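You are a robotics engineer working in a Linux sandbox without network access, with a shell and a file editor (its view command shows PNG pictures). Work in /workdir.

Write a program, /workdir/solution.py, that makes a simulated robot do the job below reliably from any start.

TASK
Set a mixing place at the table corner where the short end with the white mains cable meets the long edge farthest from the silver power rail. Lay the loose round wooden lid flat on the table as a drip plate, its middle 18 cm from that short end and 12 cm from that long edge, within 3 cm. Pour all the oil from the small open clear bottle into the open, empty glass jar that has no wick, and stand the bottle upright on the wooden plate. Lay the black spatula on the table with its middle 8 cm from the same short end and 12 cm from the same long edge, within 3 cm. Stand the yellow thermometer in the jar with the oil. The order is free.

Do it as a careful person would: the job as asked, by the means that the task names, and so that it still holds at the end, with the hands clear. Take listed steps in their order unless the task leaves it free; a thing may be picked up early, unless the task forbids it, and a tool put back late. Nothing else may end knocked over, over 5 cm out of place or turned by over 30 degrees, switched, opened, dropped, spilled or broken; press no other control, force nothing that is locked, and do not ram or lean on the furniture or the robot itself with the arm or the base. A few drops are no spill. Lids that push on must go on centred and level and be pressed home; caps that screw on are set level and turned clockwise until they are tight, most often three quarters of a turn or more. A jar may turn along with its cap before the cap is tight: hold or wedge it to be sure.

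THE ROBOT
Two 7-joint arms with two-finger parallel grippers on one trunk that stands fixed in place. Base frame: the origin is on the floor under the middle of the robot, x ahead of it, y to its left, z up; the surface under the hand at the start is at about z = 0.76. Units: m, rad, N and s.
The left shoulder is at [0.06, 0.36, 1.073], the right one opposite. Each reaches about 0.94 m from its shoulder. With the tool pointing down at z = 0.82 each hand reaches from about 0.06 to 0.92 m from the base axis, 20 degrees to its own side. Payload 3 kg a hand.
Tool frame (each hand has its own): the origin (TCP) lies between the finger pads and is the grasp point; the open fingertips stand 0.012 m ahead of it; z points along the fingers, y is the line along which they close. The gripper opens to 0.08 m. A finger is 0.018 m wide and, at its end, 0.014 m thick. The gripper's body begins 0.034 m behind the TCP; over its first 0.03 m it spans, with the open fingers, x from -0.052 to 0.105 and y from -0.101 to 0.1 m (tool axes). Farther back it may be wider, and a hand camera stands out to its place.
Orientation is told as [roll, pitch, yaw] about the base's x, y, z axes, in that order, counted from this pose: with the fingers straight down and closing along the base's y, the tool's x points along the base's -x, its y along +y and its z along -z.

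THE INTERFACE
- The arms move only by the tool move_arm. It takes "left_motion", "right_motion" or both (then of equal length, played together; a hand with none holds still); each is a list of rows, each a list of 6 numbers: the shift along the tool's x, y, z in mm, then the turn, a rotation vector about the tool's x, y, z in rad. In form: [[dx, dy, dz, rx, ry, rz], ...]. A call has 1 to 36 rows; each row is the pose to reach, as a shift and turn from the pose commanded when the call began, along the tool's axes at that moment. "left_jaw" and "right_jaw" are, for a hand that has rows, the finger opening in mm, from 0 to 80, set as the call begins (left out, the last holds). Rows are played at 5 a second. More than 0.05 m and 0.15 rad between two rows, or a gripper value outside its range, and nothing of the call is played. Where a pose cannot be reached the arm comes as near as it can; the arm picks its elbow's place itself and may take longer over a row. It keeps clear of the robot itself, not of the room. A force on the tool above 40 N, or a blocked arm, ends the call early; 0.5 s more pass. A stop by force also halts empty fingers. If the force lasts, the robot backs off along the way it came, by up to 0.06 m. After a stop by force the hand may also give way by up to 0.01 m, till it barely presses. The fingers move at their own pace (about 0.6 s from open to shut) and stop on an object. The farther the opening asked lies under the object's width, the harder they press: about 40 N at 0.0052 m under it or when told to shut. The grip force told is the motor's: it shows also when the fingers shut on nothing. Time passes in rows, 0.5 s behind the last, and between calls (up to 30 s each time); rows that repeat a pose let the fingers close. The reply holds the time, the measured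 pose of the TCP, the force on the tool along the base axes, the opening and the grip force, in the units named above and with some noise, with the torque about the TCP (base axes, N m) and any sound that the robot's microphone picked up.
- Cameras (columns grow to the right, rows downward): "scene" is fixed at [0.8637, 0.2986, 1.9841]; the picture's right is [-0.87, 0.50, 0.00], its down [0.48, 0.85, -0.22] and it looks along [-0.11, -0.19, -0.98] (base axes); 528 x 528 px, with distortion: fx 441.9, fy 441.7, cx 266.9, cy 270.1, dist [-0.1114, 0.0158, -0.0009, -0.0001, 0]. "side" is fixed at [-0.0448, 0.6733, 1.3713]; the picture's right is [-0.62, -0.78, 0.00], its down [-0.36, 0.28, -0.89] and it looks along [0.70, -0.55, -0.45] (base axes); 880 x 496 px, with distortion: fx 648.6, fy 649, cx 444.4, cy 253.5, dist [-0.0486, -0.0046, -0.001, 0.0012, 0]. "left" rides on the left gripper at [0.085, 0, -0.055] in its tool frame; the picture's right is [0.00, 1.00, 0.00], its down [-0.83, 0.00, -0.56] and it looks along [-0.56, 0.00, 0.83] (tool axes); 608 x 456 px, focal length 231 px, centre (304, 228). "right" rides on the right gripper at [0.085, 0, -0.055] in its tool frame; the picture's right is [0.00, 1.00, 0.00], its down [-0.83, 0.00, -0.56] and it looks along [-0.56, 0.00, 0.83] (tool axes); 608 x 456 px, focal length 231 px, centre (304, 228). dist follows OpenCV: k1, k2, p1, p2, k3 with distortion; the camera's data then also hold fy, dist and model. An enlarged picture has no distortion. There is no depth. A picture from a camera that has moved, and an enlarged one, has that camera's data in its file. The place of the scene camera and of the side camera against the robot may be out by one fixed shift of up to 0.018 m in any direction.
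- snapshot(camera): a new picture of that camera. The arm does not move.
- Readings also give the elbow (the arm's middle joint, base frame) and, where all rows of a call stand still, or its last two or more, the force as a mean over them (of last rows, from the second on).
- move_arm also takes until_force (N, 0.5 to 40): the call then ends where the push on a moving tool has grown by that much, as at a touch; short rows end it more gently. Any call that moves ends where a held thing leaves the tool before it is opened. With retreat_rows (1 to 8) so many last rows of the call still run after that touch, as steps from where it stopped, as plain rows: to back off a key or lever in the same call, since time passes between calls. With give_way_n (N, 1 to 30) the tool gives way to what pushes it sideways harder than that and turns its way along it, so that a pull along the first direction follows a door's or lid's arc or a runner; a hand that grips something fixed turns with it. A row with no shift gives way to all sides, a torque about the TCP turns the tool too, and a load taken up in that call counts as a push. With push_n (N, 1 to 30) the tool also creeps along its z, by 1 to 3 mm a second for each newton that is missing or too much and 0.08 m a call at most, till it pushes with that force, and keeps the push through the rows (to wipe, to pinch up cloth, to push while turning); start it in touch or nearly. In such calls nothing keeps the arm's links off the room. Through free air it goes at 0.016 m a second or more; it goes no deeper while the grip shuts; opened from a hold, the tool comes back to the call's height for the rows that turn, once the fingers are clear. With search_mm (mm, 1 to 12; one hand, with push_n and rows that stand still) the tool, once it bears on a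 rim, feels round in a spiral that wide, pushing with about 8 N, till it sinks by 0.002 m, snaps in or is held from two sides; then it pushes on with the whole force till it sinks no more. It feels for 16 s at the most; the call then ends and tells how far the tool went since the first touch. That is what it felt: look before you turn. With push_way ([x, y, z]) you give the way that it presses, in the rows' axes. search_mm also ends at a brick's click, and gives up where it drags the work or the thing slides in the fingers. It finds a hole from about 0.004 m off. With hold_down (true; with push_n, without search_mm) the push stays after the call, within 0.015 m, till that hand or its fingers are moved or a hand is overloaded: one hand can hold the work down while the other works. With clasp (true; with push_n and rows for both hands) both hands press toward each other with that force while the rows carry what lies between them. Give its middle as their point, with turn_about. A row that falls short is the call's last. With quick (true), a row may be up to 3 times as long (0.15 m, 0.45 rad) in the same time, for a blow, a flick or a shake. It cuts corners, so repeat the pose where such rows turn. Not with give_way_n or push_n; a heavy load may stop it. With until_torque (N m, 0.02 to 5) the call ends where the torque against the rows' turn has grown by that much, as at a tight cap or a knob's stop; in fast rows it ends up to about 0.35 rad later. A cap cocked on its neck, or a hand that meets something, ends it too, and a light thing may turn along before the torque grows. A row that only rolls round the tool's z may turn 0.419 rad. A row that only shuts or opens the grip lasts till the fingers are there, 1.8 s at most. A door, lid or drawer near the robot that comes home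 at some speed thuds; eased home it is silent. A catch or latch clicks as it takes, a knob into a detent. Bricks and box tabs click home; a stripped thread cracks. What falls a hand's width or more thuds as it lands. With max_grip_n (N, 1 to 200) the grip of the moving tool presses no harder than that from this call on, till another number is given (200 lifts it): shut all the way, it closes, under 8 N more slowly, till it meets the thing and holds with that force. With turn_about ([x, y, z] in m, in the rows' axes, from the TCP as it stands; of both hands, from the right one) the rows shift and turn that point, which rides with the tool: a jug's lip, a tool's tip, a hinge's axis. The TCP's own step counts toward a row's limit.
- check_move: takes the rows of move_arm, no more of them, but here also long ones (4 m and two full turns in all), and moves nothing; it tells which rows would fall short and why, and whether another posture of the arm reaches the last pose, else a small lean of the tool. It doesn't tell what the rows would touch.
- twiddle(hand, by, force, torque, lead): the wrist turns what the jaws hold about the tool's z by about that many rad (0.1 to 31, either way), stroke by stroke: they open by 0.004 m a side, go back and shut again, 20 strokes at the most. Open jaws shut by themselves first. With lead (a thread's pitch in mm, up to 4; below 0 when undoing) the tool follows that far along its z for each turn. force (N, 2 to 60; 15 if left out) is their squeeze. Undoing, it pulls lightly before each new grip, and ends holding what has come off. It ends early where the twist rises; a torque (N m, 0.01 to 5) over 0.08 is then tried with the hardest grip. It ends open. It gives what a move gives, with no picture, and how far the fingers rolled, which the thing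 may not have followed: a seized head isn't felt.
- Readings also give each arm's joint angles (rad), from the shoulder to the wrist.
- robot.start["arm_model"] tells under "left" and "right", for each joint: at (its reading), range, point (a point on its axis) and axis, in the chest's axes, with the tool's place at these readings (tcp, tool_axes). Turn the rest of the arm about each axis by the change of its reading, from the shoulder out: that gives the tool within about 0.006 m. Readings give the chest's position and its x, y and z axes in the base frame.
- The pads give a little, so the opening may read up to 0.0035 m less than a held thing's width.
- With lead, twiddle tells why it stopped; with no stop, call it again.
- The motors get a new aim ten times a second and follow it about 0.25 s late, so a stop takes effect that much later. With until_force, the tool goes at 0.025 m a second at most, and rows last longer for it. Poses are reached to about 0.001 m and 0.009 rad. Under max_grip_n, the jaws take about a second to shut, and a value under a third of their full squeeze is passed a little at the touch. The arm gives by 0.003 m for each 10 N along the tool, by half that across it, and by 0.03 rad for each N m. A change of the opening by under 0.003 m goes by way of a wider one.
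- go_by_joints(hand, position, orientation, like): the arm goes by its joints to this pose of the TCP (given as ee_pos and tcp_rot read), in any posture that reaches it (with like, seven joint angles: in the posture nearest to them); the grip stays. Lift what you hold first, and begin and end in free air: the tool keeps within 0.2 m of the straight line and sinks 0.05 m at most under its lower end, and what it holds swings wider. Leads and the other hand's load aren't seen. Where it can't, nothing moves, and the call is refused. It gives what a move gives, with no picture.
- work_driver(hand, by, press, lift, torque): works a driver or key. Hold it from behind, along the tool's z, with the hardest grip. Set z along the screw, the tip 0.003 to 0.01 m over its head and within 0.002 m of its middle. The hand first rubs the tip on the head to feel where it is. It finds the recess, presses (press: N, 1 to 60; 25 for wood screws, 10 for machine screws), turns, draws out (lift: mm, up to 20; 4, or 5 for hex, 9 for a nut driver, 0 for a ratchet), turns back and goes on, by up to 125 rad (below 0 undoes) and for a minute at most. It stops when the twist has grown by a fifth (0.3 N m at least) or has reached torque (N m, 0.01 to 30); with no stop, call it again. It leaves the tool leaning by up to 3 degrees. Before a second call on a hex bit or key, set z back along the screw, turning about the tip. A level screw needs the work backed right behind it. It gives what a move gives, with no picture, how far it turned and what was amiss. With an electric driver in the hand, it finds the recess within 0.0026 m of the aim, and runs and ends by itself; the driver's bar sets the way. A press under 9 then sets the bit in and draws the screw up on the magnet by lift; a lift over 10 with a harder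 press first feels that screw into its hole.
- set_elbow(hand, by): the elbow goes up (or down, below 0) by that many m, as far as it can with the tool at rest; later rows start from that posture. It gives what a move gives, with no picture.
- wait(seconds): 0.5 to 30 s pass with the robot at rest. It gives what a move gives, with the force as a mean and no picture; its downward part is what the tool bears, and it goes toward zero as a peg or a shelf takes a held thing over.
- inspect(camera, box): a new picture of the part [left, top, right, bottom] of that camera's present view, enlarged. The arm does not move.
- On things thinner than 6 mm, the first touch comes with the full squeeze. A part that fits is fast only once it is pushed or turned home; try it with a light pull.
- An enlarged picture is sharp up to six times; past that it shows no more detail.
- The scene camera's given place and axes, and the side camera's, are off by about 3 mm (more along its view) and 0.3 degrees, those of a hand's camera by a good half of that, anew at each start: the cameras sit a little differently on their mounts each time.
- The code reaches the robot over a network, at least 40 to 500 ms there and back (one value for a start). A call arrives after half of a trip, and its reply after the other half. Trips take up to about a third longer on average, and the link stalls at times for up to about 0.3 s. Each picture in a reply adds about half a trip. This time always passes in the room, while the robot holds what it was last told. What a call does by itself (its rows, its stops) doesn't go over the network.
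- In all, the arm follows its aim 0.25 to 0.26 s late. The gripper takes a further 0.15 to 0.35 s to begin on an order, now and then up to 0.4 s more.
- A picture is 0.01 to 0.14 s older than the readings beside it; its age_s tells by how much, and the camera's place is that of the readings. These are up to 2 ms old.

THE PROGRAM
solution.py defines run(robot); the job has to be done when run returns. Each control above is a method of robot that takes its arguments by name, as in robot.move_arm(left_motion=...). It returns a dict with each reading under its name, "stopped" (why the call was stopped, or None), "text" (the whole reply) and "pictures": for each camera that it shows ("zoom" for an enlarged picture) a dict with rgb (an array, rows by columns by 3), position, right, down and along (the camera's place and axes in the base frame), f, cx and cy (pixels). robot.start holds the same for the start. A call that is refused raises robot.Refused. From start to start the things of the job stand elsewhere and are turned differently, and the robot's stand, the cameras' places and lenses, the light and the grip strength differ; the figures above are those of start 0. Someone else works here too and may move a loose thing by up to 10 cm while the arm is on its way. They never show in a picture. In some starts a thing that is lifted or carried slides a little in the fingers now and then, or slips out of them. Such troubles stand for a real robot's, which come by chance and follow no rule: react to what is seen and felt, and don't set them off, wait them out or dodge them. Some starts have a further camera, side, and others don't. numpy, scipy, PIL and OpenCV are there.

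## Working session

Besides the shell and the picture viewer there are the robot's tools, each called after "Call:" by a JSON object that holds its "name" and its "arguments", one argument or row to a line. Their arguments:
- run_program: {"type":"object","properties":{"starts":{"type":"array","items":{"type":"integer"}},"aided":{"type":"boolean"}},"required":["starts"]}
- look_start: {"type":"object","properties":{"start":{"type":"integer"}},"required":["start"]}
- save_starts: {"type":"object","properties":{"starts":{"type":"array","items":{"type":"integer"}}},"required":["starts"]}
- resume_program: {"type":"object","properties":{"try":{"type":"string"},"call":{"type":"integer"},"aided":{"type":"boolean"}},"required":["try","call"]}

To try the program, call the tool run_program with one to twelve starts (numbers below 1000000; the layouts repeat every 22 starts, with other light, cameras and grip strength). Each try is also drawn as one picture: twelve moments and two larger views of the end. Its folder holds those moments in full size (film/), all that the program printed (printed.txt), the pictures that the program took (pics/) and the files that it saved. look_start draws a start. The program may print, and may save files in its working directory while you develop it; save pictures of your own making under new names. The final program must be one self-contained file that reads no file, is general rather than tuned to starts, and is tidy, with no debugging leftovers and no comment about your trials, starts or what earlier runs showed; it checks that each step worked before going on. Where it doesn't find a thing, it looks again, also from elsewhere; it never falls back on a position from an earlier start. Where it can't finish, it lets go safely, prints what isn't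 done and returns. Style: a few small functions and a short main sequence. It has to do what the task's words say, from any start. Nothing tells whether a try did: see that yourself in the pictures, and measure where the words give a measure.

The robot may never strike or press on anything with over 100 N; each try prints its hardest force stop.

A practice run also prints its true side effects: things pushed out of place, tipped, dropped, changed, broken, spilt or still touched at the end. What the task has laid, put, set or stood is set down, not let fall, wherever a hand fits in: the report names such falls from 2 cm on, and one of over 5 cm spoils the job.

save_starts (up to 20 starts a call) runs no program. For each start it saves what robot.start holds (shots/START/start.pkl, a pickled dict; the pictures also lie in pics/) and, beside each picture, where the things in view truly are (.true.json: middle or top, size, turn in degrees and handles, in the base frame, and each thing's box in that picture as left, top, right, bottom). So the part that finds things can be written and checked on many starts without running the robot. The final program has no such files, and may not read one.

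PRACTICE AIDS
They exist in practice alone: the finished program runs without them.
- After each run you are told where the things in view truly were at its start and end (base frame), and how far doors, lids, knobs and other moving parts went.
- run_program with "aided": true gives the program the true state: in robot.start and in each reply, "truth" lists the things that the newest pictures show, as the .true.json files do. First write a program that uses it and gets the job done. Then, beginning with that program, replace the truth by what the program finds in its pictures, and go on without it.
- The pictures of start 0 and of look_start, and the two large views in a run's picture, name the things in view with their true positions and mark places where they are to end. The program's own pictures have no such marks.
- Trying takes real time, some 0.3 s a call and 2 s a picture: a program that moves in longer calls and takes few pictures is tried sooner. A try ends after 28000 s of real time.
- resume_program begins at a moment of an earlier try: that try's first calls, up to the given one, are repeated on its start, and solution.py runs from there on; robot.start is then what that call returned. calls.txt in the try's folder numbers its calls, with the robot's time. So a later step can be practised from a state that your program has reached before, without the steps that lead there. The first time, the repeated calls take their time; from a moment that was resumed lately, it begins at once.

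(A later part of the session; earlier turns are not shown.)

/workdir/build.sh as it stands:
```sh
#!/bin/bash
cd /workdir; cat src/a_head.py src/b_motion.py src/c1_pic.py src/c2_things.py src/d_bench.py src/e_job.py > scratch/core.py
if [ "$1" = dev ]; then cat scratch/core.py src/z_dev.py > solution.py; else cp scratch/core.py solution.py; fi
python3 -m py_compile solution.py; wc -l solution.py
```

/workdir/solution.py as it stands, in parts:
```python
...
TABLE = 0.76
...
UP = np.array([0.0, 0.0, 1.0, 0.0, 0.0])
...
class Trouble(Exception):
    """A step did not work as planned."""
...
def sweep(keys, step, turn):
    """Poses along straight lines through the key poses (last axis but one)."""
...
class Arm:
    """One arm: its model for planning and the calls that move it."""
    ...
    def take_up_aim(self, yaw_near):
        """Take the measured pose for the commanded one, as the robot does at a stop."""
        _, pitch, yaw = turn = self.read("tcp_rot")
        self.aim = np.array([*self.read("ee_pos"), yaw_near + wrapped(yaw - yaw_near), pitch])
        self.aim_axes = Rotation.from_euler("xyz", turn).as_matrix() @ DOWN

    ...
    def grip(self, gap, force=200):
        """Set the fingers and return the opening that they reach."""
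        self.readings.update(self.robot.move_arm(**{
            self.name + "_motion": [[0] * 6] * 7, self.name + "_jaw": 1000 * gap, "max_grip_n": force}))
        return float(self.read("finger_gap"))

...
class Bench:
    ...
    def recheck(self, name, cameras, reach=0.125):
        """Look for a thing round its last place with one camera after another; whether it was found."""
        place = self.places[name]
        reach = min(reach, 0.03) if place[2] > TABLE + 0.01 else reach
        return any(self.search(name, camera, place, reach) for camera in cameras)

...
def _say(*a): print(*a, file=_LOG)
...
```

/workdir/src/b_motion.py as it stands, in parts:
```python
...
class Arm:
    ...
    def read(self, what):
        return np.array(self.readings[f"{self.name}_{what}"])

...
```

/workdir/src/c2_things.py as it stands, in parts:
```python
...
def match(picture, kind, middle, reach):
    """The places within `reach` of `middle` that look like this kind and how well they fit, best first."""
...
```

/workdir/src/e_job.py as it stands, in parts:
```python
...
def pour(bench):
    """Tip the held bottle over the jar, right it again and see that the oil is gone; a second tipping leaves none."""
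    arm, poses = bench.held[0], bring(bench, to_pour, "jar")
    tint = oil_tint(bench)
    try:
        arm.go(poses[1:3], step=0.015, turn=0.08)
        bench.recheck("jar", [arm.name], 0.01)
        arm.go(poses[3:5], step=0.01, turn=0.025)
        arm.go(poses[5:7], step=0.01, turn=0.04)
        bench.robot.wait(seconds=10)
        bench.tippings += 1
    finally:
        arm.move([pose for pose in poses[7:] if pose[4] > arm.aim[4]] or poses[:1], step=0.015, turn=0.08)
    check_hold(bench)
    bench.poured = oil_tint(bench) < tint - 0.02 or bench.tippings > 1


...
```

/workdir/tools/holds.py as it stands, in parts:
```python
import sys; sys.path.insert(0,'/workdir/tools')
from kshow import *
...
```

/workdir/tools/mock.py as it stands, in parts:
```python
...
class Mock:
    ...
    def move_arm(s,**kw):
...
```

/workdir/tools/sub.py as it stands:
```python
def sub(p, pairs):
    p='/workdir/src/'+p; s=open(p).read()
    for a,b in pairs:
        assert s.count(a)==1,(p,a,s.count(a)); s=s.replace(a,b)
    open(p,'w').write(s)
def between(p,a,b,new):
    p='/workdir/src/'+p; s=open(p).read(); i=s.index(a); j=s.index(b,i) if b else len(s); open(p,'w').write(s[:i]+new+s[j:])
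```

View /workdir/view/a.png

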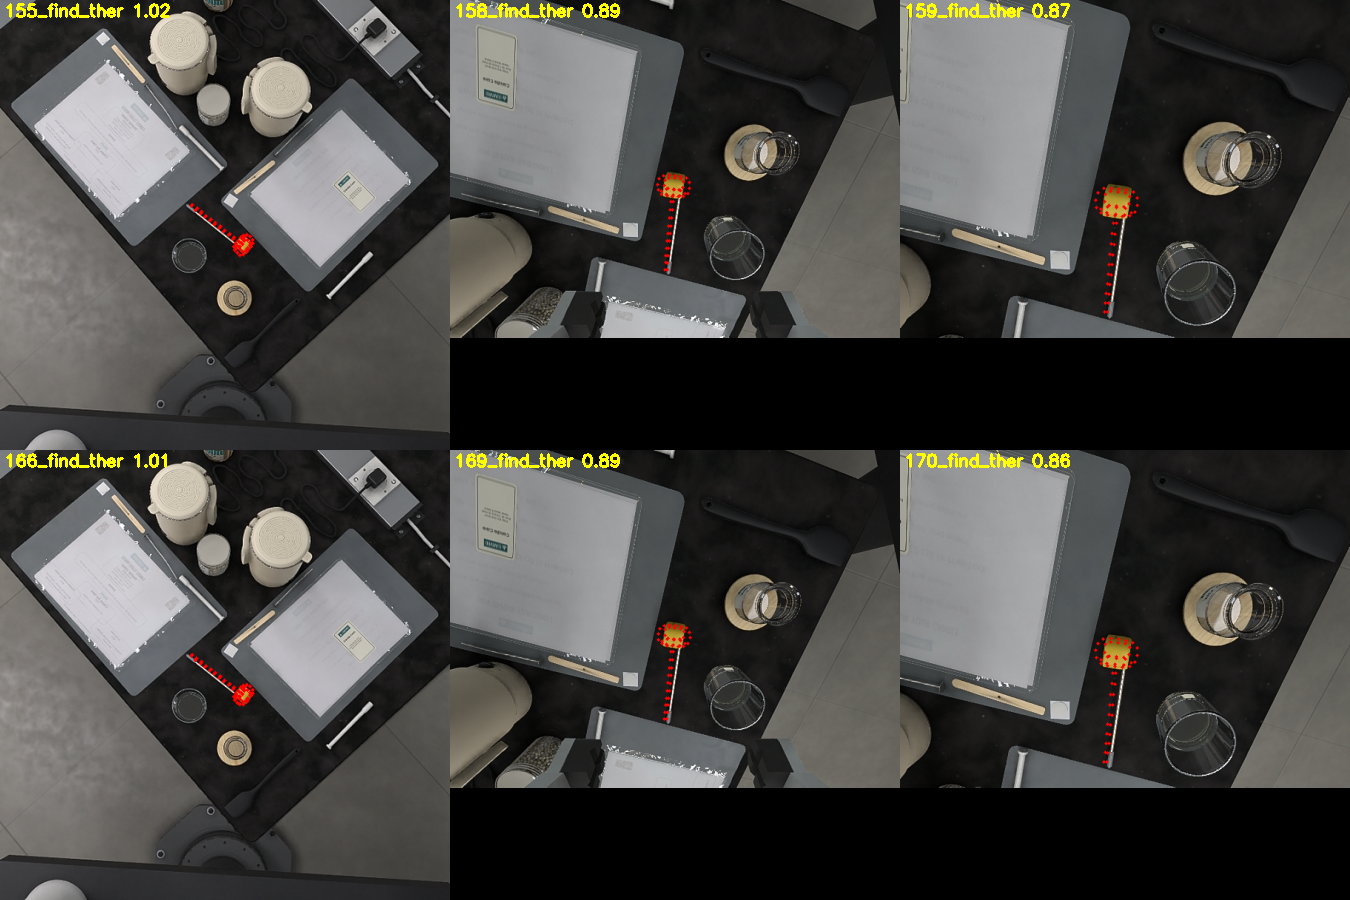

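Call:
{"name": "run_program", "arguments": {
  "starts": [29,32,33,34,35,36,37,38],
  "aided": true
}}

```text
start 29: the program ran to its end; ended at 268 s after 138 calls; force stops 0; side effects: none; picture: runs/019_start29/film.png
truly, at the start (base frame, m): wooden lid middle [0.643, -0.163, 0.771], turned -135.0 degrees; class table top [1.167, 0.417, 0.76], turned -135.0 degrees; oil bottle middle [0.746, 0.004, 0.805], turned -43.0 degrees; candle jar middle [0.514, 0.103, 0.8], turned -4.0 degrees; spatula middle [0.637, 0.166, 0.765], turned -45.0 degrees; thermometer middle [0.701, 0.26, 0.775], turned -135.0 degrees; jar top [0.514, 0.103, 0.77], turned -4.0 degrees; bottle stand middle [1.249, 0.248, 0.78], turned -50.0 degrees; wick tube middle [0.496, -0.243, 0.766], turned -132.0 degrees; melter lid middle [0.839, -0.065, 0.938], turned -127.0 degrees; melter lid middle [0.925, 0.15, 0.938], turned 124.0 degrees; probe cap middle [0.649, 0.312, 0.766], turned -135.0 degrees
truly, at the end (base frame, m): wooden lid middle [0.434, 0.003, 0.768], turned -140.0 degrees; class table top [1.167, 0.417, 0.76], turned -135.0 degrees; oil bottle middle [0.434, 0.002, 0.822], turned 30.0 degrees; candle jar middle [0.514, 0.106, 0.8], turned -4.0 degrees; spatula middle [0.362, -0.067, 0.764], turned -48.0 degrees; thermometer middle [0.515, 0.086, 0.843], turned 180.0 degrees; jar top [0.514, 0.106, 0.77], turned -4.0 degrees; bottle stand middle [1.249, 0.248, 0.78], turned -50.0 degrees; wick tube middle [0.496, -0.243, 0.766], turned -132.0 degrees
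truly, parts that move: melter handle turns from 0 (shut) to 132 (open) degrees: 0 at the start, 0 to 0 on the way, 0 at the end; melter heat switch turns from 0 (shut) to 14 (open) degrees: -0 at the start, -0 to -0 on the way, -0 at the end; power button slides from 0 (shut) to 1 (open) mm: -0 at the start, -0 to -0 on the way, -0 at the end; unit button slides from 0 (shut) to 1 (open) mm: -0 at the start, -0 to -0 on the way, -0 at the end; melter handle turns from 0 (shut) to 132 (open) degrees: 0 at the start, 0 to 0 on the way, 0 at the end; melter handle turns from 0 (shut) to 132 (open) degrees: 0 at the start, 0 to 0 on the way, 0 at the end; melter handle turns from 0 (shut) to 132 (open) degrees: 0 at the start, 0 to 0 on the way, 0 at the end
The mixing place is set.

start 32: the program ran to its end; ended at 259 s after 141 calls; force stops 0; side effects: none; picture: runs/019_start32/film.png
truly, at the start (base frame, m): wooden lid middle [0.643, -0.163, 0.771], turned -135.0 degrees; class table top [1.167, 0.417, 0.76], turned -135.0 degrees; oil bottle middle [0.746, 0.004, 0.805], turned -43.0 degrees; candle jar middle [0.559, 0.111, 0.8], turned 60.0 degrees; spatula middle [0.605, 0.201, 0.765], turned -45.0 degrees; thermometer middle [0.701, 0.26, 0.775], turned -135.0 degrees; jar top [0.559, 0.111, 0.77], turned 60.0 degrees; bottle stand middle [1.239, 0.212, 0.78], turned -60.0 degrees; probe cap middle [0.649, 0.312, 0.766], turned -135.0 degrees; melter lid middle [0.839, -0.065, 0.938], turned -127.0 degrees; wick tube middle [0.496, -0.243, 0.766], turned -132.0 degrees
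truly, at the end (base frame, m): wooden lid middle [0.44, 0.0, 0.768], turned -140.0 degrees; class table top [1.167, 0.417, 0.76], turned -135.0 degrees; oil bottle middle [0.44, -0.001, 0.822], turned 1.0 degrees; candle jar middle [0.56, 0.111, 0.8], turned 59.0 degrees; spatula middle [0.369, -0.069, 0.764], turned 134.0 degrees; thermometer middle [0.541, 0.102, 0.843], turned 122.0 degrees; jar top [0.56, 0.111, 0.77], turned 59.0 degrees; bottle stand middle [1.239, 0.212, 0.78], turned -60.0 degrees; wick tube middle [0.496, -0.243, 0.766], turned -132.0 degrees
truly, parts that move: melter handle turns from 0 (shut) to 132 (open) degrees: 0 at the start, 0 to 0 on the way, 0 at the end; melter heat switch turns from 0 (shut) to 14 (open) degrees: -0 at the start, -0 to -0 on the way, -0 at the end; melter handle turns from 0 (shut) to 132 (open) degrees: 0 at the start, 0 to 0 on the way, 0 at the end; melter handle turns from 0 (shut) to 132 (open) degrees: 0 at the start, 0 to 0 on the way, 0 at the end; melter handle turns from 0 (shut) to 132 (open) degrees: 0 at the start, 0 to 0 on the way, 0 at the end; power button slides from 0 (shut) to 1 (open) mm: -0 at the start, -0 to -0 on the way, -0 at the end; unit button slides from 0 (shut) to 1 (open) mm: -0 at the start, -0 to -0 on the way, -0 at the end
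The mixing place is set.

start 33: the program ran to its end; ended at 261 s after 141 calls; force stops 0; side effects: none; picture: runs/019_start33/film.png
truly, at the start (base frame, m): wooden lid middle [0.679, -0.127, 0.771], turned -135.0 degrees; class table top [1.202, 0.452, 0.76], turned -135.0 degrees; oil bottle middle [0.781, 0.039, 0.805], turned -43.0 degrees; candle jar middle [0.547, 0.144, 0.8], turned 177.0 degrees; spatula middle [0.67, 0.194, 0.765], turned -45.0 degrees; thermometer middle [0.737, 0.295, 0.775], turned -135.0 degrees; jar top [0.547, 0.144, 0.77], turned 177.0 degrees; bottle stand middle [1.141, 0.327, 0.78], turned 43.0 degrees; probe cap middle [0.685, 0.348, 0.766], turned -135.0 degrees; wick tube middle [0.531, -0.208, 0.766], turned -132.0 degrees
truly, at the end (base frame, m): wooden lid middle [0.476, 0.035, 0.768], turned -142.0 degrees; class table top [1.202, 0.452, 0.76], turned -135.0 degrees; oil bottle middle [0.479, 0.034, 0.822], turned 12.0 degrees; candle jar middle [0.547, 0.147, 0.8], turned 178.0 degrees; spatula middle [0.407, -0.036, 0.764], turned -49.0 degrees; thermometer middle [0.557, 0.129, 0.843], turned -158.0 degrees; jar top [0.547, 0.147, 0.77], turned 178.0 degrees; bottle stand middle [1.141, 0.327, 0.78], turned 43.0 degrees
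truly, parts that move: melter handle turns from 0 (shut) to 132 (open) degrees: 0 at the start, 0 to 0 on the way, 0 at the end; melter heat switch turns from 0 (shut) to 14 (open) degrees: -0 at the start, -0 to -0 on the way, -0 at the end; power button slides from 0 (shut) to 1 (open) mm: -0 at the start, -0 to -0 on the way, -0 at the end; unit button slides from 0 (shut) to 1 (open) mm: -0 at the start, -0 to -0 on the way, -0 at the end; melter handle turns from 0 (shut) to 132 (open) degrees: 0 at the start, 0 to 0 on the way, 0 at the end; melter handle turns from 0 (shut) to 132 (open) degrees: 0 at the start, 0 to 0 on the way, 0 at the end; melter handle turns from 0 (shut) to 132 (open) degrees: 0 at the start, 0 to 0 on the way, 0 at the end
The mixing place is set.

start 34: the program ran to its end; ended at 297 s after 167 calls; force stops 0; side effects: none; picture: runs/019_start34/film.png
truly, at the start (base frame, m): wooden lid middle [0.608, -0.198, 0.771], turned -135.0 degrees; class table top [1.132, 0.382, 0.76], turned -135.0 degrees; oil bottle middle [0.711, -0.031, 0.805], turned -43.0 degrees; candle jar middle [0.501, 0.088, 0.8], turned 116.0 degrees; spatula middle [0.593, 0.117, 0.765], turned -45.0 degrees; thermometer middle [0.666, 0.225, 0.775], turned -135.0 degrees; jar top [0.501, 0.088, 0.77], turned 116.0 degrees; bottle stand middle [1.177, 0.217, 0.78], turned -41.0 degrees; melter lid middle [0.889, 0.115, 0.938], turned 124.0 degrees; probe cap middle [0.614, 0.277, 0.766], turned -135.0 degrees; wick tube middle [0.461, -0.279, 0.766], turned -132.0 degrees; screw lid middle [0.809, 0.038, 0.84], turned -152.0 degrees; melter lid middle [0.804, -0.1, 0.938], turned -127.0 degrees; melter handle middle [0.813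, -0.03, 0.875], turned to 0.0 degrees (shut 0.0, open 132.0); laminated guide middle [0.73, 0.261, 0.761], turned -134.0 degrees; laminated menu middle [0.733, 0.26, 0.762], turned -134.0 degrees
truly, at the end (base frame, m): wooden lid middle [0.404, -0.037, 0.768], turned -143.0 degrees; class table top [1.132, 0.382, 0.76], turned -135.0 degrees; oil bottle middle [0.403, -0.039, 0.822], turned 12.0 degrees; candle jar middle [0.501, 0.088, 0.8], turned 116.0 degrees; spatula middle [0.335, -0.112, 0.764], turned -68.0 degrees; thermometer middle [0.497, 0.067, 0.843], turned 163.0 degrees; jar top [0.501, 0.088, 0.77], turned 116.0 degrees; bottle stand middle [1.177, 0.217, 0.78], turned -41.0 degrees; wick tube middle [0.461, -0.279, 0.766], turned -132.0 degrees
truly, parts that move: melter handle turns from 0 (shut) to 132 (open) degrees: 0 at the start, 0 to 0 on the way, 0 at the end; melter heat switch turns from 0 (shut) to 14 (open) degrees: -0 at the start, -0 to -0 on the way, -0 at the end; power button slides from 0 (shut) to 1 (open) mm: -0 at the start, -0 to -0 on the way, -0 at the end; unit button slides from 0 (shut) to 1 (open) mm: -0 at the start, -0 to -0 on the way, -0 at the end; melter handle turns from 0 (shut) to 132 (open) degrees: 0 at the start, 0 to 0 on the way, 0 at the end; melter handle turns from 0 (shut) to 132 (open) degrees: 0 at the start, 0 to 0 on the way, 0 at the end; melter handle turns from 0 (shut) to 132 (open) degrees: 0 at the start, 0 to 0 on the way, 0 at the end
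The spatula has to wait: the left hand did not get there: stopped in row 10 (left hand): the held thing left the tool; the commanded pose is now the measured one.
The mixing place is set.

start 35: the program ran to its end; ended at 286 s after 138 calls; force stops 0; side effects: none; picture: runs/019_start35/film.png
truly, at the start (base frame, m): wooden lid middle [0.608, -0.198, 0.771], turned -135.0 degrees; class table top [1.132, 0.382, 0.76], turned -135.0 degrees; oil bottle middle [0.711, -0.031, 0.805], turned -43.0 degrees; candle jar middle [0.573, 0.044, 0.8], turned -125.0 degrees; spatula middle [0.602, 0.131, 0.765], turned -45.0 degrees; thermometer middle [0.666, 0.225, 0.775], turned -135.0 degrees; jar top [0.573, 0.044, 0.77], turned -125.0 degrees; bottle stand middle [1.165, 0.263, 0.78], turned -44.0 degrees; probe cap middle [0.614, 0.277, 0.766], turned -135.0 degrees; melter lid middle [0.804, -0.1, 0.938], turned -127.0 degrees; melter lid middle [0.889, 0.115, 0.938], turned 124.0 degrees; laminated guide middle [0.73, 0.261, 0.761], turned -134.0 degrees; laminated menu middle [0.733, 0.26, 0.762], turned -134.0 degrees; work mat middle [0.742, 0.248, 0.76], turned -135.0 degrees; screw lid middle [0.809, 0.038, 0.84], turned -152.0 degrees; wick sticker middle [0.609, -0.014, 0.762], turned -121.0 degrees
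truly, at the end (base frame, m): wooden lid middle [0.404, -0.035, 0.768], turned -138.0 degrees; class table top [1.132, 0.382, 0.76], turned -135.0 degrees; oil bottle middle [0.405, -0.035, 0.822], turned 14.0 degrees; candle jar middle [0.573, 0.044, 0.8], turned -125.0 degrees; spatula middle [0.333, -0.107, 0.764], turned -46.0 degrees; thermometer middle [0.57, 0.023, 0.843], turned 162.0 degrees; jar top [0.573, 0.044, 0.77], turned -125.0 degrees; bottle stand middle [1.165, 0.263, 0.78], turned -44.0 degrees; wick tube middle [0.461, -0.279, 0.766], turned -132.0 degrees
truly, parts that move: melter heat switch turns from 0 (shut) to 14 (open) degrees: -0 at the start, -0 to -0 on the way, -0 at the end; melter handle turns from 0 (shut) to 132 (open) degrees: 0 at the start, 0 to 0 on the way, 0 at the end; power button slides from 0 (shut) to 1 (open) mm: -0 at the start, -0 to -0 on the way, -0 at the end; unit button slides from 0 (shut) to 1 (open) mm: -0 at the start, -0 to -0 on the way, -0 at the end; melter handle turns from 0 (shut) to 132 (open) degrees: 0 at the start, 0 to 0 on the way, 0 at the end; melter handle turns from 0 (shut) to 132 (open) degrees: 0 at the start, 0 to 0 on the way, 0 at the end; melter handle turns from 0 (shut) to 132 (open) degrees: 0 at the start, 0 to 0 on the way, 0 at the end
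The mixing place is set.

start 36: the program ran to its end; ended at 301 s after 139 calls; force stops 0; side effects: none; picture: runs/019_start36/film.png
truly, at the start (base frame, m): wooden lid middle [0.608, -0.198, 0.771], turned -135.0 degrees; class table top [1.132, 0.382, 0.76], turned -135.0 degrees; oil bottle middle [0.711, -0.031, 0.805], turned -43.0 degrees; candle jar middle [0.468, 0.11, 0.8], turned -82.0 degrees; spatula middle [0.568, 0.149, 0.765], turned -45.0 degrees; thermometer middle [0.666, 0.225, 0.775], turned -135.0 degrees; jar top [0.468, 0.11, 0.77], turned -82.0 degrees; bottle stand middle [1.234, 0.156, 0.78], turned -135.0 degrees; melter lid middle [0.804, -0.1, 0.938], turned -127.0 degrees; wick tube middle [0.461, -0.279, 0.766], turned -132.0 degrees
truly, at the end (base frame, m): wooden lid middle [0.4, -0.037, 0.768], turned -138.0 degrees; class table top [1.132, 0.382, 0.76], turned -135.0 degrees; oil bottle middle [0.4, -0.041, 0.822], turned -2.0 degrees; candle jar middle [0.469, 0.111, 0.8], turned -82.0 degrees; spatula middle [0.328, -0.11, 0.764], turned -46.0 degrees; thermometer middle [0.463, 0.092, 0.843], turned 162.0 degrees; jar top [0.469, 0.111, 0.77], turned -82.0 degrees; bottle stand middle [1.234, 0.156, 0.78], turned -135.0 degrees; wick tube middle [0.461, -0.279, 0.766], turned -132.0 degrees
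truly, parts that move: melter heat switch turns from 0 (shut) to 14 (open) degrees: -0 at the start, -0 to -0 on the way, -0 at the end; melter handle turns from 0 (shut) to 132 (open) degrees: 0 at the start, 0 to 0 on the way, 0 at the end; power button slides from 0 (shut) to 1 (open) mm: -0 at the start, -0 to -0 on the way, -0 at the end; unit button slides from 0 (shut) to 1 (open) mm: -0 at the start, -0 to -0 on the way, -0 at the end; melter handle turns from 0 (shut) to 132 (open) degrees: 0 at the start, 0 to 0 on the way, 0 at the end; melter handle turns from 0 (shut) to 132 (open) degrees: 0 at the start, 0 to 0 on the way, 0 at the end; melter handle turns from 0 (shut) to 132 (open) degrees: 0 at the start, 0 to 0 on the way, 0 at the end
The mixing place is set.

start 37: the program ran to its end; ended at 276 s after 137 calls; force stops 0; side effects: none; picture: runs/019_start37/film.png
truly, at the start (base frame, m): wooden lid middle [0.608, -0.198, 0.771], turned -135.0 degrees; class table top [1.132, 0.381, 0.76], turned -135.0 degrees; oil bottle middle [0.711, -0.031, 0.805], turned -43.0 degrees; candle jar middle [0.467, 0.103, 0.8], turned -180.0 degrees; spatula middle [0.587, 0.154, 0.765], turned -45.0 degrees; thermometer middle [0.666, 0.225, 0.775], turned -135.0 degrees; jar top [0.467, 0.103, 0.77], turned -180.0 degrees; bottle stand middle [1.131, 0.197, 0.78], turned 131.0 degrees; melter lid middle [0.804, -0.1, 0.938], turned -127.0 degrees; care card middle [0.646, -0.283, 0.762], turned -43.0 degrees; probe cap middle [0.614, 0.277, 0.766], turned -135.0 degrees; laminated guide middle [0.654, -0.231, 0.762], turned -44.0 degrees; laminated menu middle [0.651, -0.229, 0.761], turned -43.0 degrees; work mat middle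 [0.663, -0.23, 0.76], turned -43.0 degrees; wick tube middle [0.461, -0.279, 0.766], turned -132.0 degrees; melter handle middle [0.813, -0.031, 0.875], turned to 0.0 degrees (shut 0.0, open 132.0)
truly, at the end (base frame, m): wooden lid middle [0.406, -0.038, 0.768], turned -139.0 degrees; class table top [1.132, 0.381, 0.76], turned -135.0 degrees; oil bottle middle [0.406, -0.036, 0.822], turned 29.0 degrees; candle jar middle [0.467, 0.103, 0.8], turned -180.0 degrees; spatula middle [0.336, -0.106, 0.764], turned -49.0 degrees; thermometer middle [0.463, 0.083, 0.843], turned 162.0 degrees; jar top [0.467, 0.103, 0.77], turned -180.0 degrees; bottle stand middle [1.131, 0.197, 0.78], turned 131.0 degrees; wick tube middle [0.461, -0.279, 0.766], turned -132.0 degrees
truly, parts that move: melter handle turns from 0 (shut) to 132 (open) degrees: 0 at the start, 0 to 0 on the way, 0 at the end; melter heat switch turns from 0 (shut) to 14 (open) degrees: -0 at the start, -0 to -0 on the way, -0 at the end; power button slides from 0 (shut) to 1 (open) mm: -0 at the start, -0 to -0 on the way, -0 at the end; unit button slides from 0 (shut) to 1 (open) mm: -0 at the start, -0 to -0 on the way, -0 at the end; melter handle turns from 0 (shut) to 132 (open) degrees: 0 at the start, 0 to 0 on the way, 0 at the end; melter handle turns from 0 (shut) to 132 (open) degrees: 0 at the start, 0 to 0 on the way, 0 at the end; melter handle turns from 0 (shut) to 132 (open) degrees: 0 at the start, 0 to 0 on the way, 0 at the end
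The mixing place is set.

start 38: the program ran to its end; ended at 308 s after 151 calls; force stops 0; side effects: none; picture: runs/019_start38/film.png
truly, at the start (base frame, m): wooden lid middle [0.643, -0.163, 0.771], turned -135.0 degrees; class table top [1.167, 0.417, 0.76], turned -135.0 degrees; oil bottle middle [0.746, 0.004, 0.805], turned -43.0 degrees; candle jar middle [0.518, 0.146, 0.8], turned 67.0 degrees; spatula middle [0.628, 0.178, 0.765], turned -45.0 degrees; thermometer middle [0.702, 0.26, 0.775], turned -135.0 degrees; jar top [0.518, 0.146, 0.77], turned 67.0 degrees; bottle stand middle [1.302, 0.249, 0.78], turned -45.0 degrees; melter lid middle [0.839, -0.065, 0.938], turned -127.0 degrees; wick tube middle [0.496, -0.244, 0.766], turned -132.0 degrees; probe cap middle [0.649, 0.312, 0.766], turned -135.0 degrees; laminated menu middle [0.686, -0.194, 0.761], turned -43.0 degrees; laminated guide middle [0.689, -0.195, 0.762], turned -44.0 degrees; care card middle [0.681, -0.248, 0.762], turned -43.0 degrees
truly, at the end (base frame, m): wooden lid middle [0.443, -0.002, 0.768], turned -141.0 degrees; class table top [1.167, 0.417, 0.76], turned -135.0 degrees; oil bottle middle [0.443, -0.001, 0.822], turned 16.0 degrees; candle jar middle [0.518, 0.146, 0.8], turned 67.0 degrees; spatula middle [0.373, -0.069, 0.764], turned -48.0 degrees; thermometer middle [0.51, 0.127, 0.843], turned 160.0 degrees; jar top [0.518, 0.146, 0.77], turned 67.0 degrees; bottle stand middle [1.302, 0.249, 0.78], turned -45.0 degrees; wick tube middle [0.496, -0.244, 0.766], turned -132.0 degrees
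truly, parts that move: melter handle turns from 0 (shut) to 132 (open) degrees: 0 at the start, 0 to 0 on the way, 0 at the end; melter heat switch turns from 0 (shut) to 14 (open) degrees: -0 at the start, -0 to -0 on the way, -0 at the end; power button slides from 0 (shut) to 1 (open) mm: -0 at the start, -0 to -0 on the way, -0 at the end; unit button slides from 0 (shut) to 1 (open) mm: -0 at the start, -0 to -0 on the way, -0 at the end; melter handle turns from 0 (shut) to 132 (open) degrees: 0 at the start, 0 to 0 on the way, 0 at the end; melter handle turns from 0 (shut) to 132 (open) degrees: 0 at the start, 0 to 0 on the way, 0 at the end; melter handle turns from 0 (shut) to 132 (open) degrees: 0 at the start, 0 to 0 on the way, 0 at the end
The mixing place is set.
```

```bash
cd /workdir; python3 tools/stand.py 019; python3 tools/brief.py -s 019 | cut -c1-500; python3 tools/slides.py 019; for d in runs/019_*; do echo $d $(grep -E "FIND jar d=0\.[0-9]+ reach=0.01 " $d/log.txt | awk '{print $3,$6,$11}') '|' $(grep -E "FIND (lid|bottle|spatula|thermometer) d=0\.[0-9]+ reach=0.02 " $d/log.txt | awk '{print substr($2,1,3),$6,$11,($12=="a"?$13:"")}'); done
```

```text
019_start29 [126 lean25 b17 s-1 z34] JAR[0. 3.] [127 lean40 b30 s-1 z17] [128 lean40 b31 s-1 z14 stop [-0.3, -0.5, 0.6]] [129 lean42 b31 s-1 z14]
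019_start32 [130 lean39 b31 s-3 z16] [131 lean39 b31 s-3 z14 stop [-1.0, -0.8, 0.5]] [132 lean42 b31 s2 z14]
019_start33 JAR[0. 3.] [130 lean40 b28 s-5 z19] [131 lean40 b29 s-4 z14]
019_start34 [154 lean39 b29 s-2 z19] [155 lean39 b29 s-2 z14 stop [0.1, 0.2, -0.1]] [156 lean41 b28 s-2 z14]
019_start35 [127 lean39 b30 s-4 z16] [128 lean39 b30 s-4 z14 stop [-0.3, -0.7, -0.4]] [129 lean41 b29 s-4 z14]
019_start36 [127 lean40 b30 s-2 z20] [128 lean40 b31 s-1 z15] [129 lean42 b32 s-1 z14]
019_start37 [126 lean38 b30 s-3 z15] [128 lean41 b29 s-2 z14]
019_start38 [140 lean40 b31 s-2 z17] [141 lean40 b30 s-2 z14 stop [0.1, 0.2, 0.3]] [142 lean42 b30 s1 z14]
== 019_start29  tints 0.052 -0.003
== 019_start32 <72 jar d0.24 0.79/0.77 ERR80> tints 0.053 0.004
== 019_start33  tints 0.052 -0.011
== 019_start34 <43 jar d1.33 0.59/0.48 ERR77> STOPPED stopped in row 10 (left hand): the held thing left the tool; the commanded pose is now the measured 46 !! TROUBLE the left hand did not get there: stopped in row 10 (left hand): the held thing left the tool; the comm <100 bottle d1.33 r0.014 LOW 0.61/0.37 e4> <115 jar d1.33 0.59/0.48 ERR64> <162 bottle d1.34 0.56/0.50 ERR19> tints 0.054 -0.001
== 019_start35  tints 0.061 0.007
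== 019_start36  tints 0.040 -0.011
== 019_start37  tints 0.041 -0.008
== 019_start38 <44 jar d1.38 0.61/0.29 ERR118> tints 0.040 -0.006
019_start29 
019_start32 
019_start33 bottle@72 [-8  1  5]
019_start34 thermometer@154 [-1 -2  1]
019_start35 thermometer@127 [ 0 -1  2]
019_start36 
019_start37 thermometer@126 [ 0 -1  2]
019_start38 
runs/019_start29 d=0.18 0.79 -2.1,-2.1 | lid 0.97/0.29 -0.1,0.2 spa 1.08 0.7,-0.4 0.0 bot 0.82 -1.1,-0.1 the 0.95 0.3,-0.4 1.4
runs/019_start32 d=0.19 0.80 0.4,0.3 | lid 0.97 0.6,-0.2 spa 0.77/0.37 -2.1,2.0 -0.5 bot 0.83/0.22 -0.6,0.1 the 0.96 -0.4,0.9 1.2
runs/019_start33 d=0.18 0.82 -0.5,-1.1 | lid 0.92 1.0,2.9 spa 1.08 -2.2,2.1 -0.2 bot 0.86 2.2,-0.3 the 0.95 -1.2,1.3 1.4
runs/019_start34 d=0.19 0.76 -0.1,0.4 | lid 0.96 0.1,-0.3 spa 1.07/0.51 -2.1,1.9 0.0 bot 0.82 0.6,-0.6 spa 1.02/0.51 -2.3,2.3 0.1 the 0.95 -2.1,1.1 1.6
runs/019_start35 d=0.19 0.77 -3.5,-1.9 | lid 0.94 0.5,0.9 spa 1.11 -0.3,-0.2 0.0 bot 0.84 -1.0,-0.6 the 0.95 -0.2,0.4 1.6
runs/019_start36 d=0.19 0.84 -0.6,-0.0 | lid 0.98 -0.6,-1.3 spa 0.98 0.3,-0.8 0.0 bot 0.81 -1.1,0.2 the 0.92 -0.4,-0.0 1.9
runs/019_start37 d=0.19 0.75 -1.7,-0.6 | lid 0.93 1.3,2.4 spa 1.10 -0.6,0.7 -0.5 bot 0.82 0.3,-0.1 the 0.95 -0.9,0.1 1.4
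runs/019_start38 d=0.19 0.82 -1.8,-0.5 | lid 0.96/0.29 1.7,2.7 spa 1.10 -0.1,0.4 -0.5 bot 0.86 -0.3,-0.3 the 0.95 0.1,0.7 1.2
```

```bash
cd /workdir && python3 - <<'E'
import glob,re
for d in sorted(glob.glob('runs/01[4-9]_*')):
    L=open(d+'/log.txt').read().split('\n'); on=False; out=[]
    for l in L:
        if 'GRASP' in l:
            on='spatula' in l
            if on: v=re.findall(r'-?\d+\.\d*',l); out.append(f'| x{v[0]} yaw{float(v[3]):.0f} p{float(v[4])*57.3:.0f}')
        m=re.match(r'(\d+) t=(\S+) move_arm.* p\[\S+ \S+ (\S+)\] .*gap (\S+) g(\S+)',l)
        if on and m and float(m[5])>5: out.append(f'z{m[3]}:{float(m[4])*1000:.1f}/{float(m[5]):.0f}'+(' SLIP' if 'left the tool' in l else ''))
    print(d[5:],' '.join(out))
E
```

```text
014_start0 | x0.015 yaw0 p0 z0.7759:10.2/40 z0.7927:10.2/40 z0.7928:10.2/40 z0.7769:10.2/40
014_start3 | x0.015 yaw0 p0 z0.7764:10.4/29 z0.9162:10.4/29 z0.795:10.2/29 z0.795:10.2/29 z0.7766:10.2/29
015_start11 | x0.015 yaw0 p15 z0.7781:10.0/30 z0.7971:9.9/29 z0.797:9.9/29 z0.7774:9.9/29
015_start12 | x0.015 yaw0 p15 z0.7774:10.1/30 z0.7936:10.1/30 z0.7937:10.1/30 z0.7785:10.1/30
015_start13 | x-0.03 yaw0 p-15 z0.7779:12.2/26 z0.7968:12.2/26 z0.7968:12.2/26 z0.7772:12.2/26
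015_start14 | x0.015 yaw0 p30 z0.7789:9.8/31 z0.7966:9.8/31 z0.7968:9.8/31 z0.7795:9.8/31
016_start15 | x0.015 yaw0 p15 z0.7794:9.8/24 z0.7982:9.8/24 z0.7983:9.8/24 z0.7801:9.8/24
016_start16 | x0.015 yaw0 p15 z0.7776:10.1/25 z0.793:10.1/25 z0.7932:10.1/25 z0.7781:10.1/26
016_start17 | x-0.01 yaw0 p0 z0.7766:11.4/31 z0.9162:11.4/31 z0.7936:11.4/31 z0.7938:11.4/31 z0.7768:11.4/31
016_start18 | x0.015 yaw0 p30 z0.7783:9.5/42 z0.797:9.5/42 z0.7972:9.5/41 z0.7777:9.5/42
016_start19 | x0.015 yaw0 p0 z0.7767:10.1/30 z0.7944:10.1/29 z0.7946:10.1/29 z0.7767:10.1/29
016_start20 | x-0.01 yaw0 p0 z0.7762:11.4/24 z0.9168:11.4/24 z0.792:11.4/24 z0.7921:11.4/24 z0.7778:11.4/24
016_start21 | x0.015 yaw0 p15 z0.7779:9.8/39 z0.8077:0.1/30 SLIP | x0.015 yaw0 p30 z0.7788:9.7/39 z0.7976:9.6/39 z0.7976:9.5/39 z0.7788:9.6/39
016_start6 | x0.015 yaw0 p0 z0.7755:10.7/26 z0.8929:0.2/19 SLIP | x0.015 yaw0 p0 z0.7769:10.2/26 z0.9187:10.2/26 z0.796:10.2/26 z0.7961:10.2/26 z0.777:10.2/26Traceback (most recent call last):
  File "<stdin>", line 3, in <module>
FileNotFoundError: [Errno 2] No such file or directory: 'runs/017_start6/log.txt'
```

```bash
cd /workdir && python3 - <<'E'
import glob,re
for d in sorted(glob.glob('runs/01[89]_*')):
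    L=open(d+'/log.txt').read().split('\n'); on=False; out=[]
    for l in L:
        if 'GRASP' in l:
            on='spatula' in l
            if on: v=re.findall(r'-?\d+\.\d*',l); out.append(f'| x{v[0]} p{float(v[4])*57.3:.0f}')
        m=re.match(r'(\d+) t=(\S+) move_arm.* p\[\S+ \S+ (\S+)\] .*gap (\S+) g(\S+)',l)
        if on and m and float(m[5])>5: out.append(f'{float(m[3])*1000-760:.0f}:{float(m[4])*1000:.1f}'+(' SLIP' if 'left the tool' in l else ''))
    print(d[5:],' '.join(out))
E
awk '/^42 /,/^47 /' runs/019_start34/log.txt | sed -e 's/q\[[^]]*\]//' | cut -c1-200
```

```text
018_start22 | x0.015 p0 15:12.8 31:12.7 32:12.7 15:12.7
018_start23 | x-0.03 p0 15:12.1 31:12.1 31:12.1 16:12.1
018_start24 | x0.015 p0 16:10.2 33:10.1 33:10.1 16:10.1
018_start25 | x0.015 p0 17:10.3 158:10.3 36:10.3 36:10.3 17:10.3
018_start26 | x0.015 p15 19:9.8 38:9.5 38:9.5 19:9.5
018_start27 | x0.015 p0 14:9.8 29:9.8 29:9.8 17:9.7
018_start28 | x0.015 p0 16:10.3 34:10.2 34:10.3 15:10.3
018_start29 | x0.015 p15 19:29.2 | x-0.03 p-30 19:11.9 159:11.9 36:11.9 36:11.9 20:11.9
018_start30 | x-0.03 p15 19:12.3 36:12.3 36:12.3 20:12.3
018_start31 | x-0.01 p0 17:11.3 79:0.2 SLIP | x0.015 p30 19:9.3 36:9.2 36:9.2 21:9.2
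019_start29 | x0.015 p15 17:10.0 38:10.0 38:10.0 16:10.0
019_start32 | x-0.03 p-30 19:12.3 158:12.3 40:12.3 40:12.3 20:12.3
019_start33 | x0.015 p15 18:9.9 37:9.9 38:9.9 18:9.9
019_start34 | x0.015 p15 18:9.9 130:0.0 SLIP | x0.015 p15 19:10.3 43:10.3 43:10.3 18:10.3
019_start35 | x-0.03 p30 19:12.3 40:12.4 40:12.4 20:12.4
019_start36 | x0.015 p30 20:9.5 42:9.4 43:9.4 20:9.4
019_start37 | x0.015 p15 18:10.4 39:10.4 39:10.4 18:10.4
019_start38 | x0.015 p15 18:10.2 40:10.2 40:10.2 18:10.2
42 t=80.0 move_arm left_jaw=0 max_grip_n=200 left[7] p[0.6, 0.1049, 0.7782] r[0.0, 0.264, -0.782] F[-0.3, 0.0, 0.1] gap 0.0099 g22.0 
      TRUTH spatula [0.593, 0.117, 0.765] y-48.0 t7
43 t=None inspect camera=scene box=[219, 154, 334, 268]
   FIND jar d=1.33 reach=0.125 fits 0.59/0.48 err right 54.2 xy 73.4,24.4 0.2s
44 t=None inspect camera=scene box=[214, 235, 329, 351]
   FIND bottle d=1.26 reach=0.125 fits 0.89/0.74 err right 0.4 xy -1.6,1.2 0.2s
45 t=None check_move  every row is in reach
   CARRY to_rest z 0.888 mid [ 0.47  -0.008] to [ 0.341 -0.121  0.8   -0.787  0.262] 2s
46 t=83.6 move_arm  left[30] p[0.5659, 0.075, 0.8899] r[-0.002, 0.262, -0.784] F[-0.1, -1.3, 0.2] gap 0.0 g17.3  STOPPED stopped in row 10 (left hand): the held thing left the tool; the commanded pose
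      TRUTH spatula [0.586, 0.114, 0.765] y-47.0 t4
   TROUBLE the left hand did not get there: stopped in row 10 (left hand): the held thing left the tool; the commanded pose is now the measured one
47 t=86.2 move_arm left_jaw=36.0 max_grip_n=200 left[7] p[0.5666, 0.0762, 0.8896] r[0.0, 0.262, -0.782] F[1.2, -0.4, -0.8] gap 0.0361 g0.0 
```

```bash
cd /workdir && python3 - <<'E'
import sys; sys.path.insert(0,'/workdir/tools')
from sub import *
sub('e_job.py',[('''        bench.recheck("jar", [arm.name], 0.01)
''','''        if not bench.recheck("jar", [arm.name, "scene"], 0.01):
            poses = poses + UP * 0.06
            raise Trouble("the jar is not where it was")
''')])
E
cat > src/zz_drop.py <<'E'
_DROP = {'bottle': (0.036, 0.042, 0.1, 0.15), 'thermometer': (0.043, 0.047, 0.4, 0.8)}
_move = Arm.move
def _dropping(self, route, step=0.035, turn=0.12, jaw=None, **options):
    gap = float(self.read('finger_gap')); rng = np.random.default_rng(int(self.first_pose[0] * 1e4))
    for name, (low, high, a, b) in list(_DROP.items()):
        if self.holding and low < gap < high and len(route) == 4:
            del _DROP[name]
            poses = sweep([self.aim, *route], step, turn)
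            _move(self, poses[:max(2, int(len(poses) * rng.uniform(a, b)))], step=step * 1.01, turn=turn * 1.01)
            self.grip(0.08); self.take_up_aim(self.aim[3]); _say('   TROUBLE rehearsed drop from', self.aim[2] - TABLE)
            return 'rehearsed drop'
    return _move(self, route, step, turn, jaw, **options)
Arm.move = _dropping
E
./build.sh dev; cat src/zz_drop.py >> solution.py; python3 -m py_compile solution.py
```

```text
1198 solution.py
```

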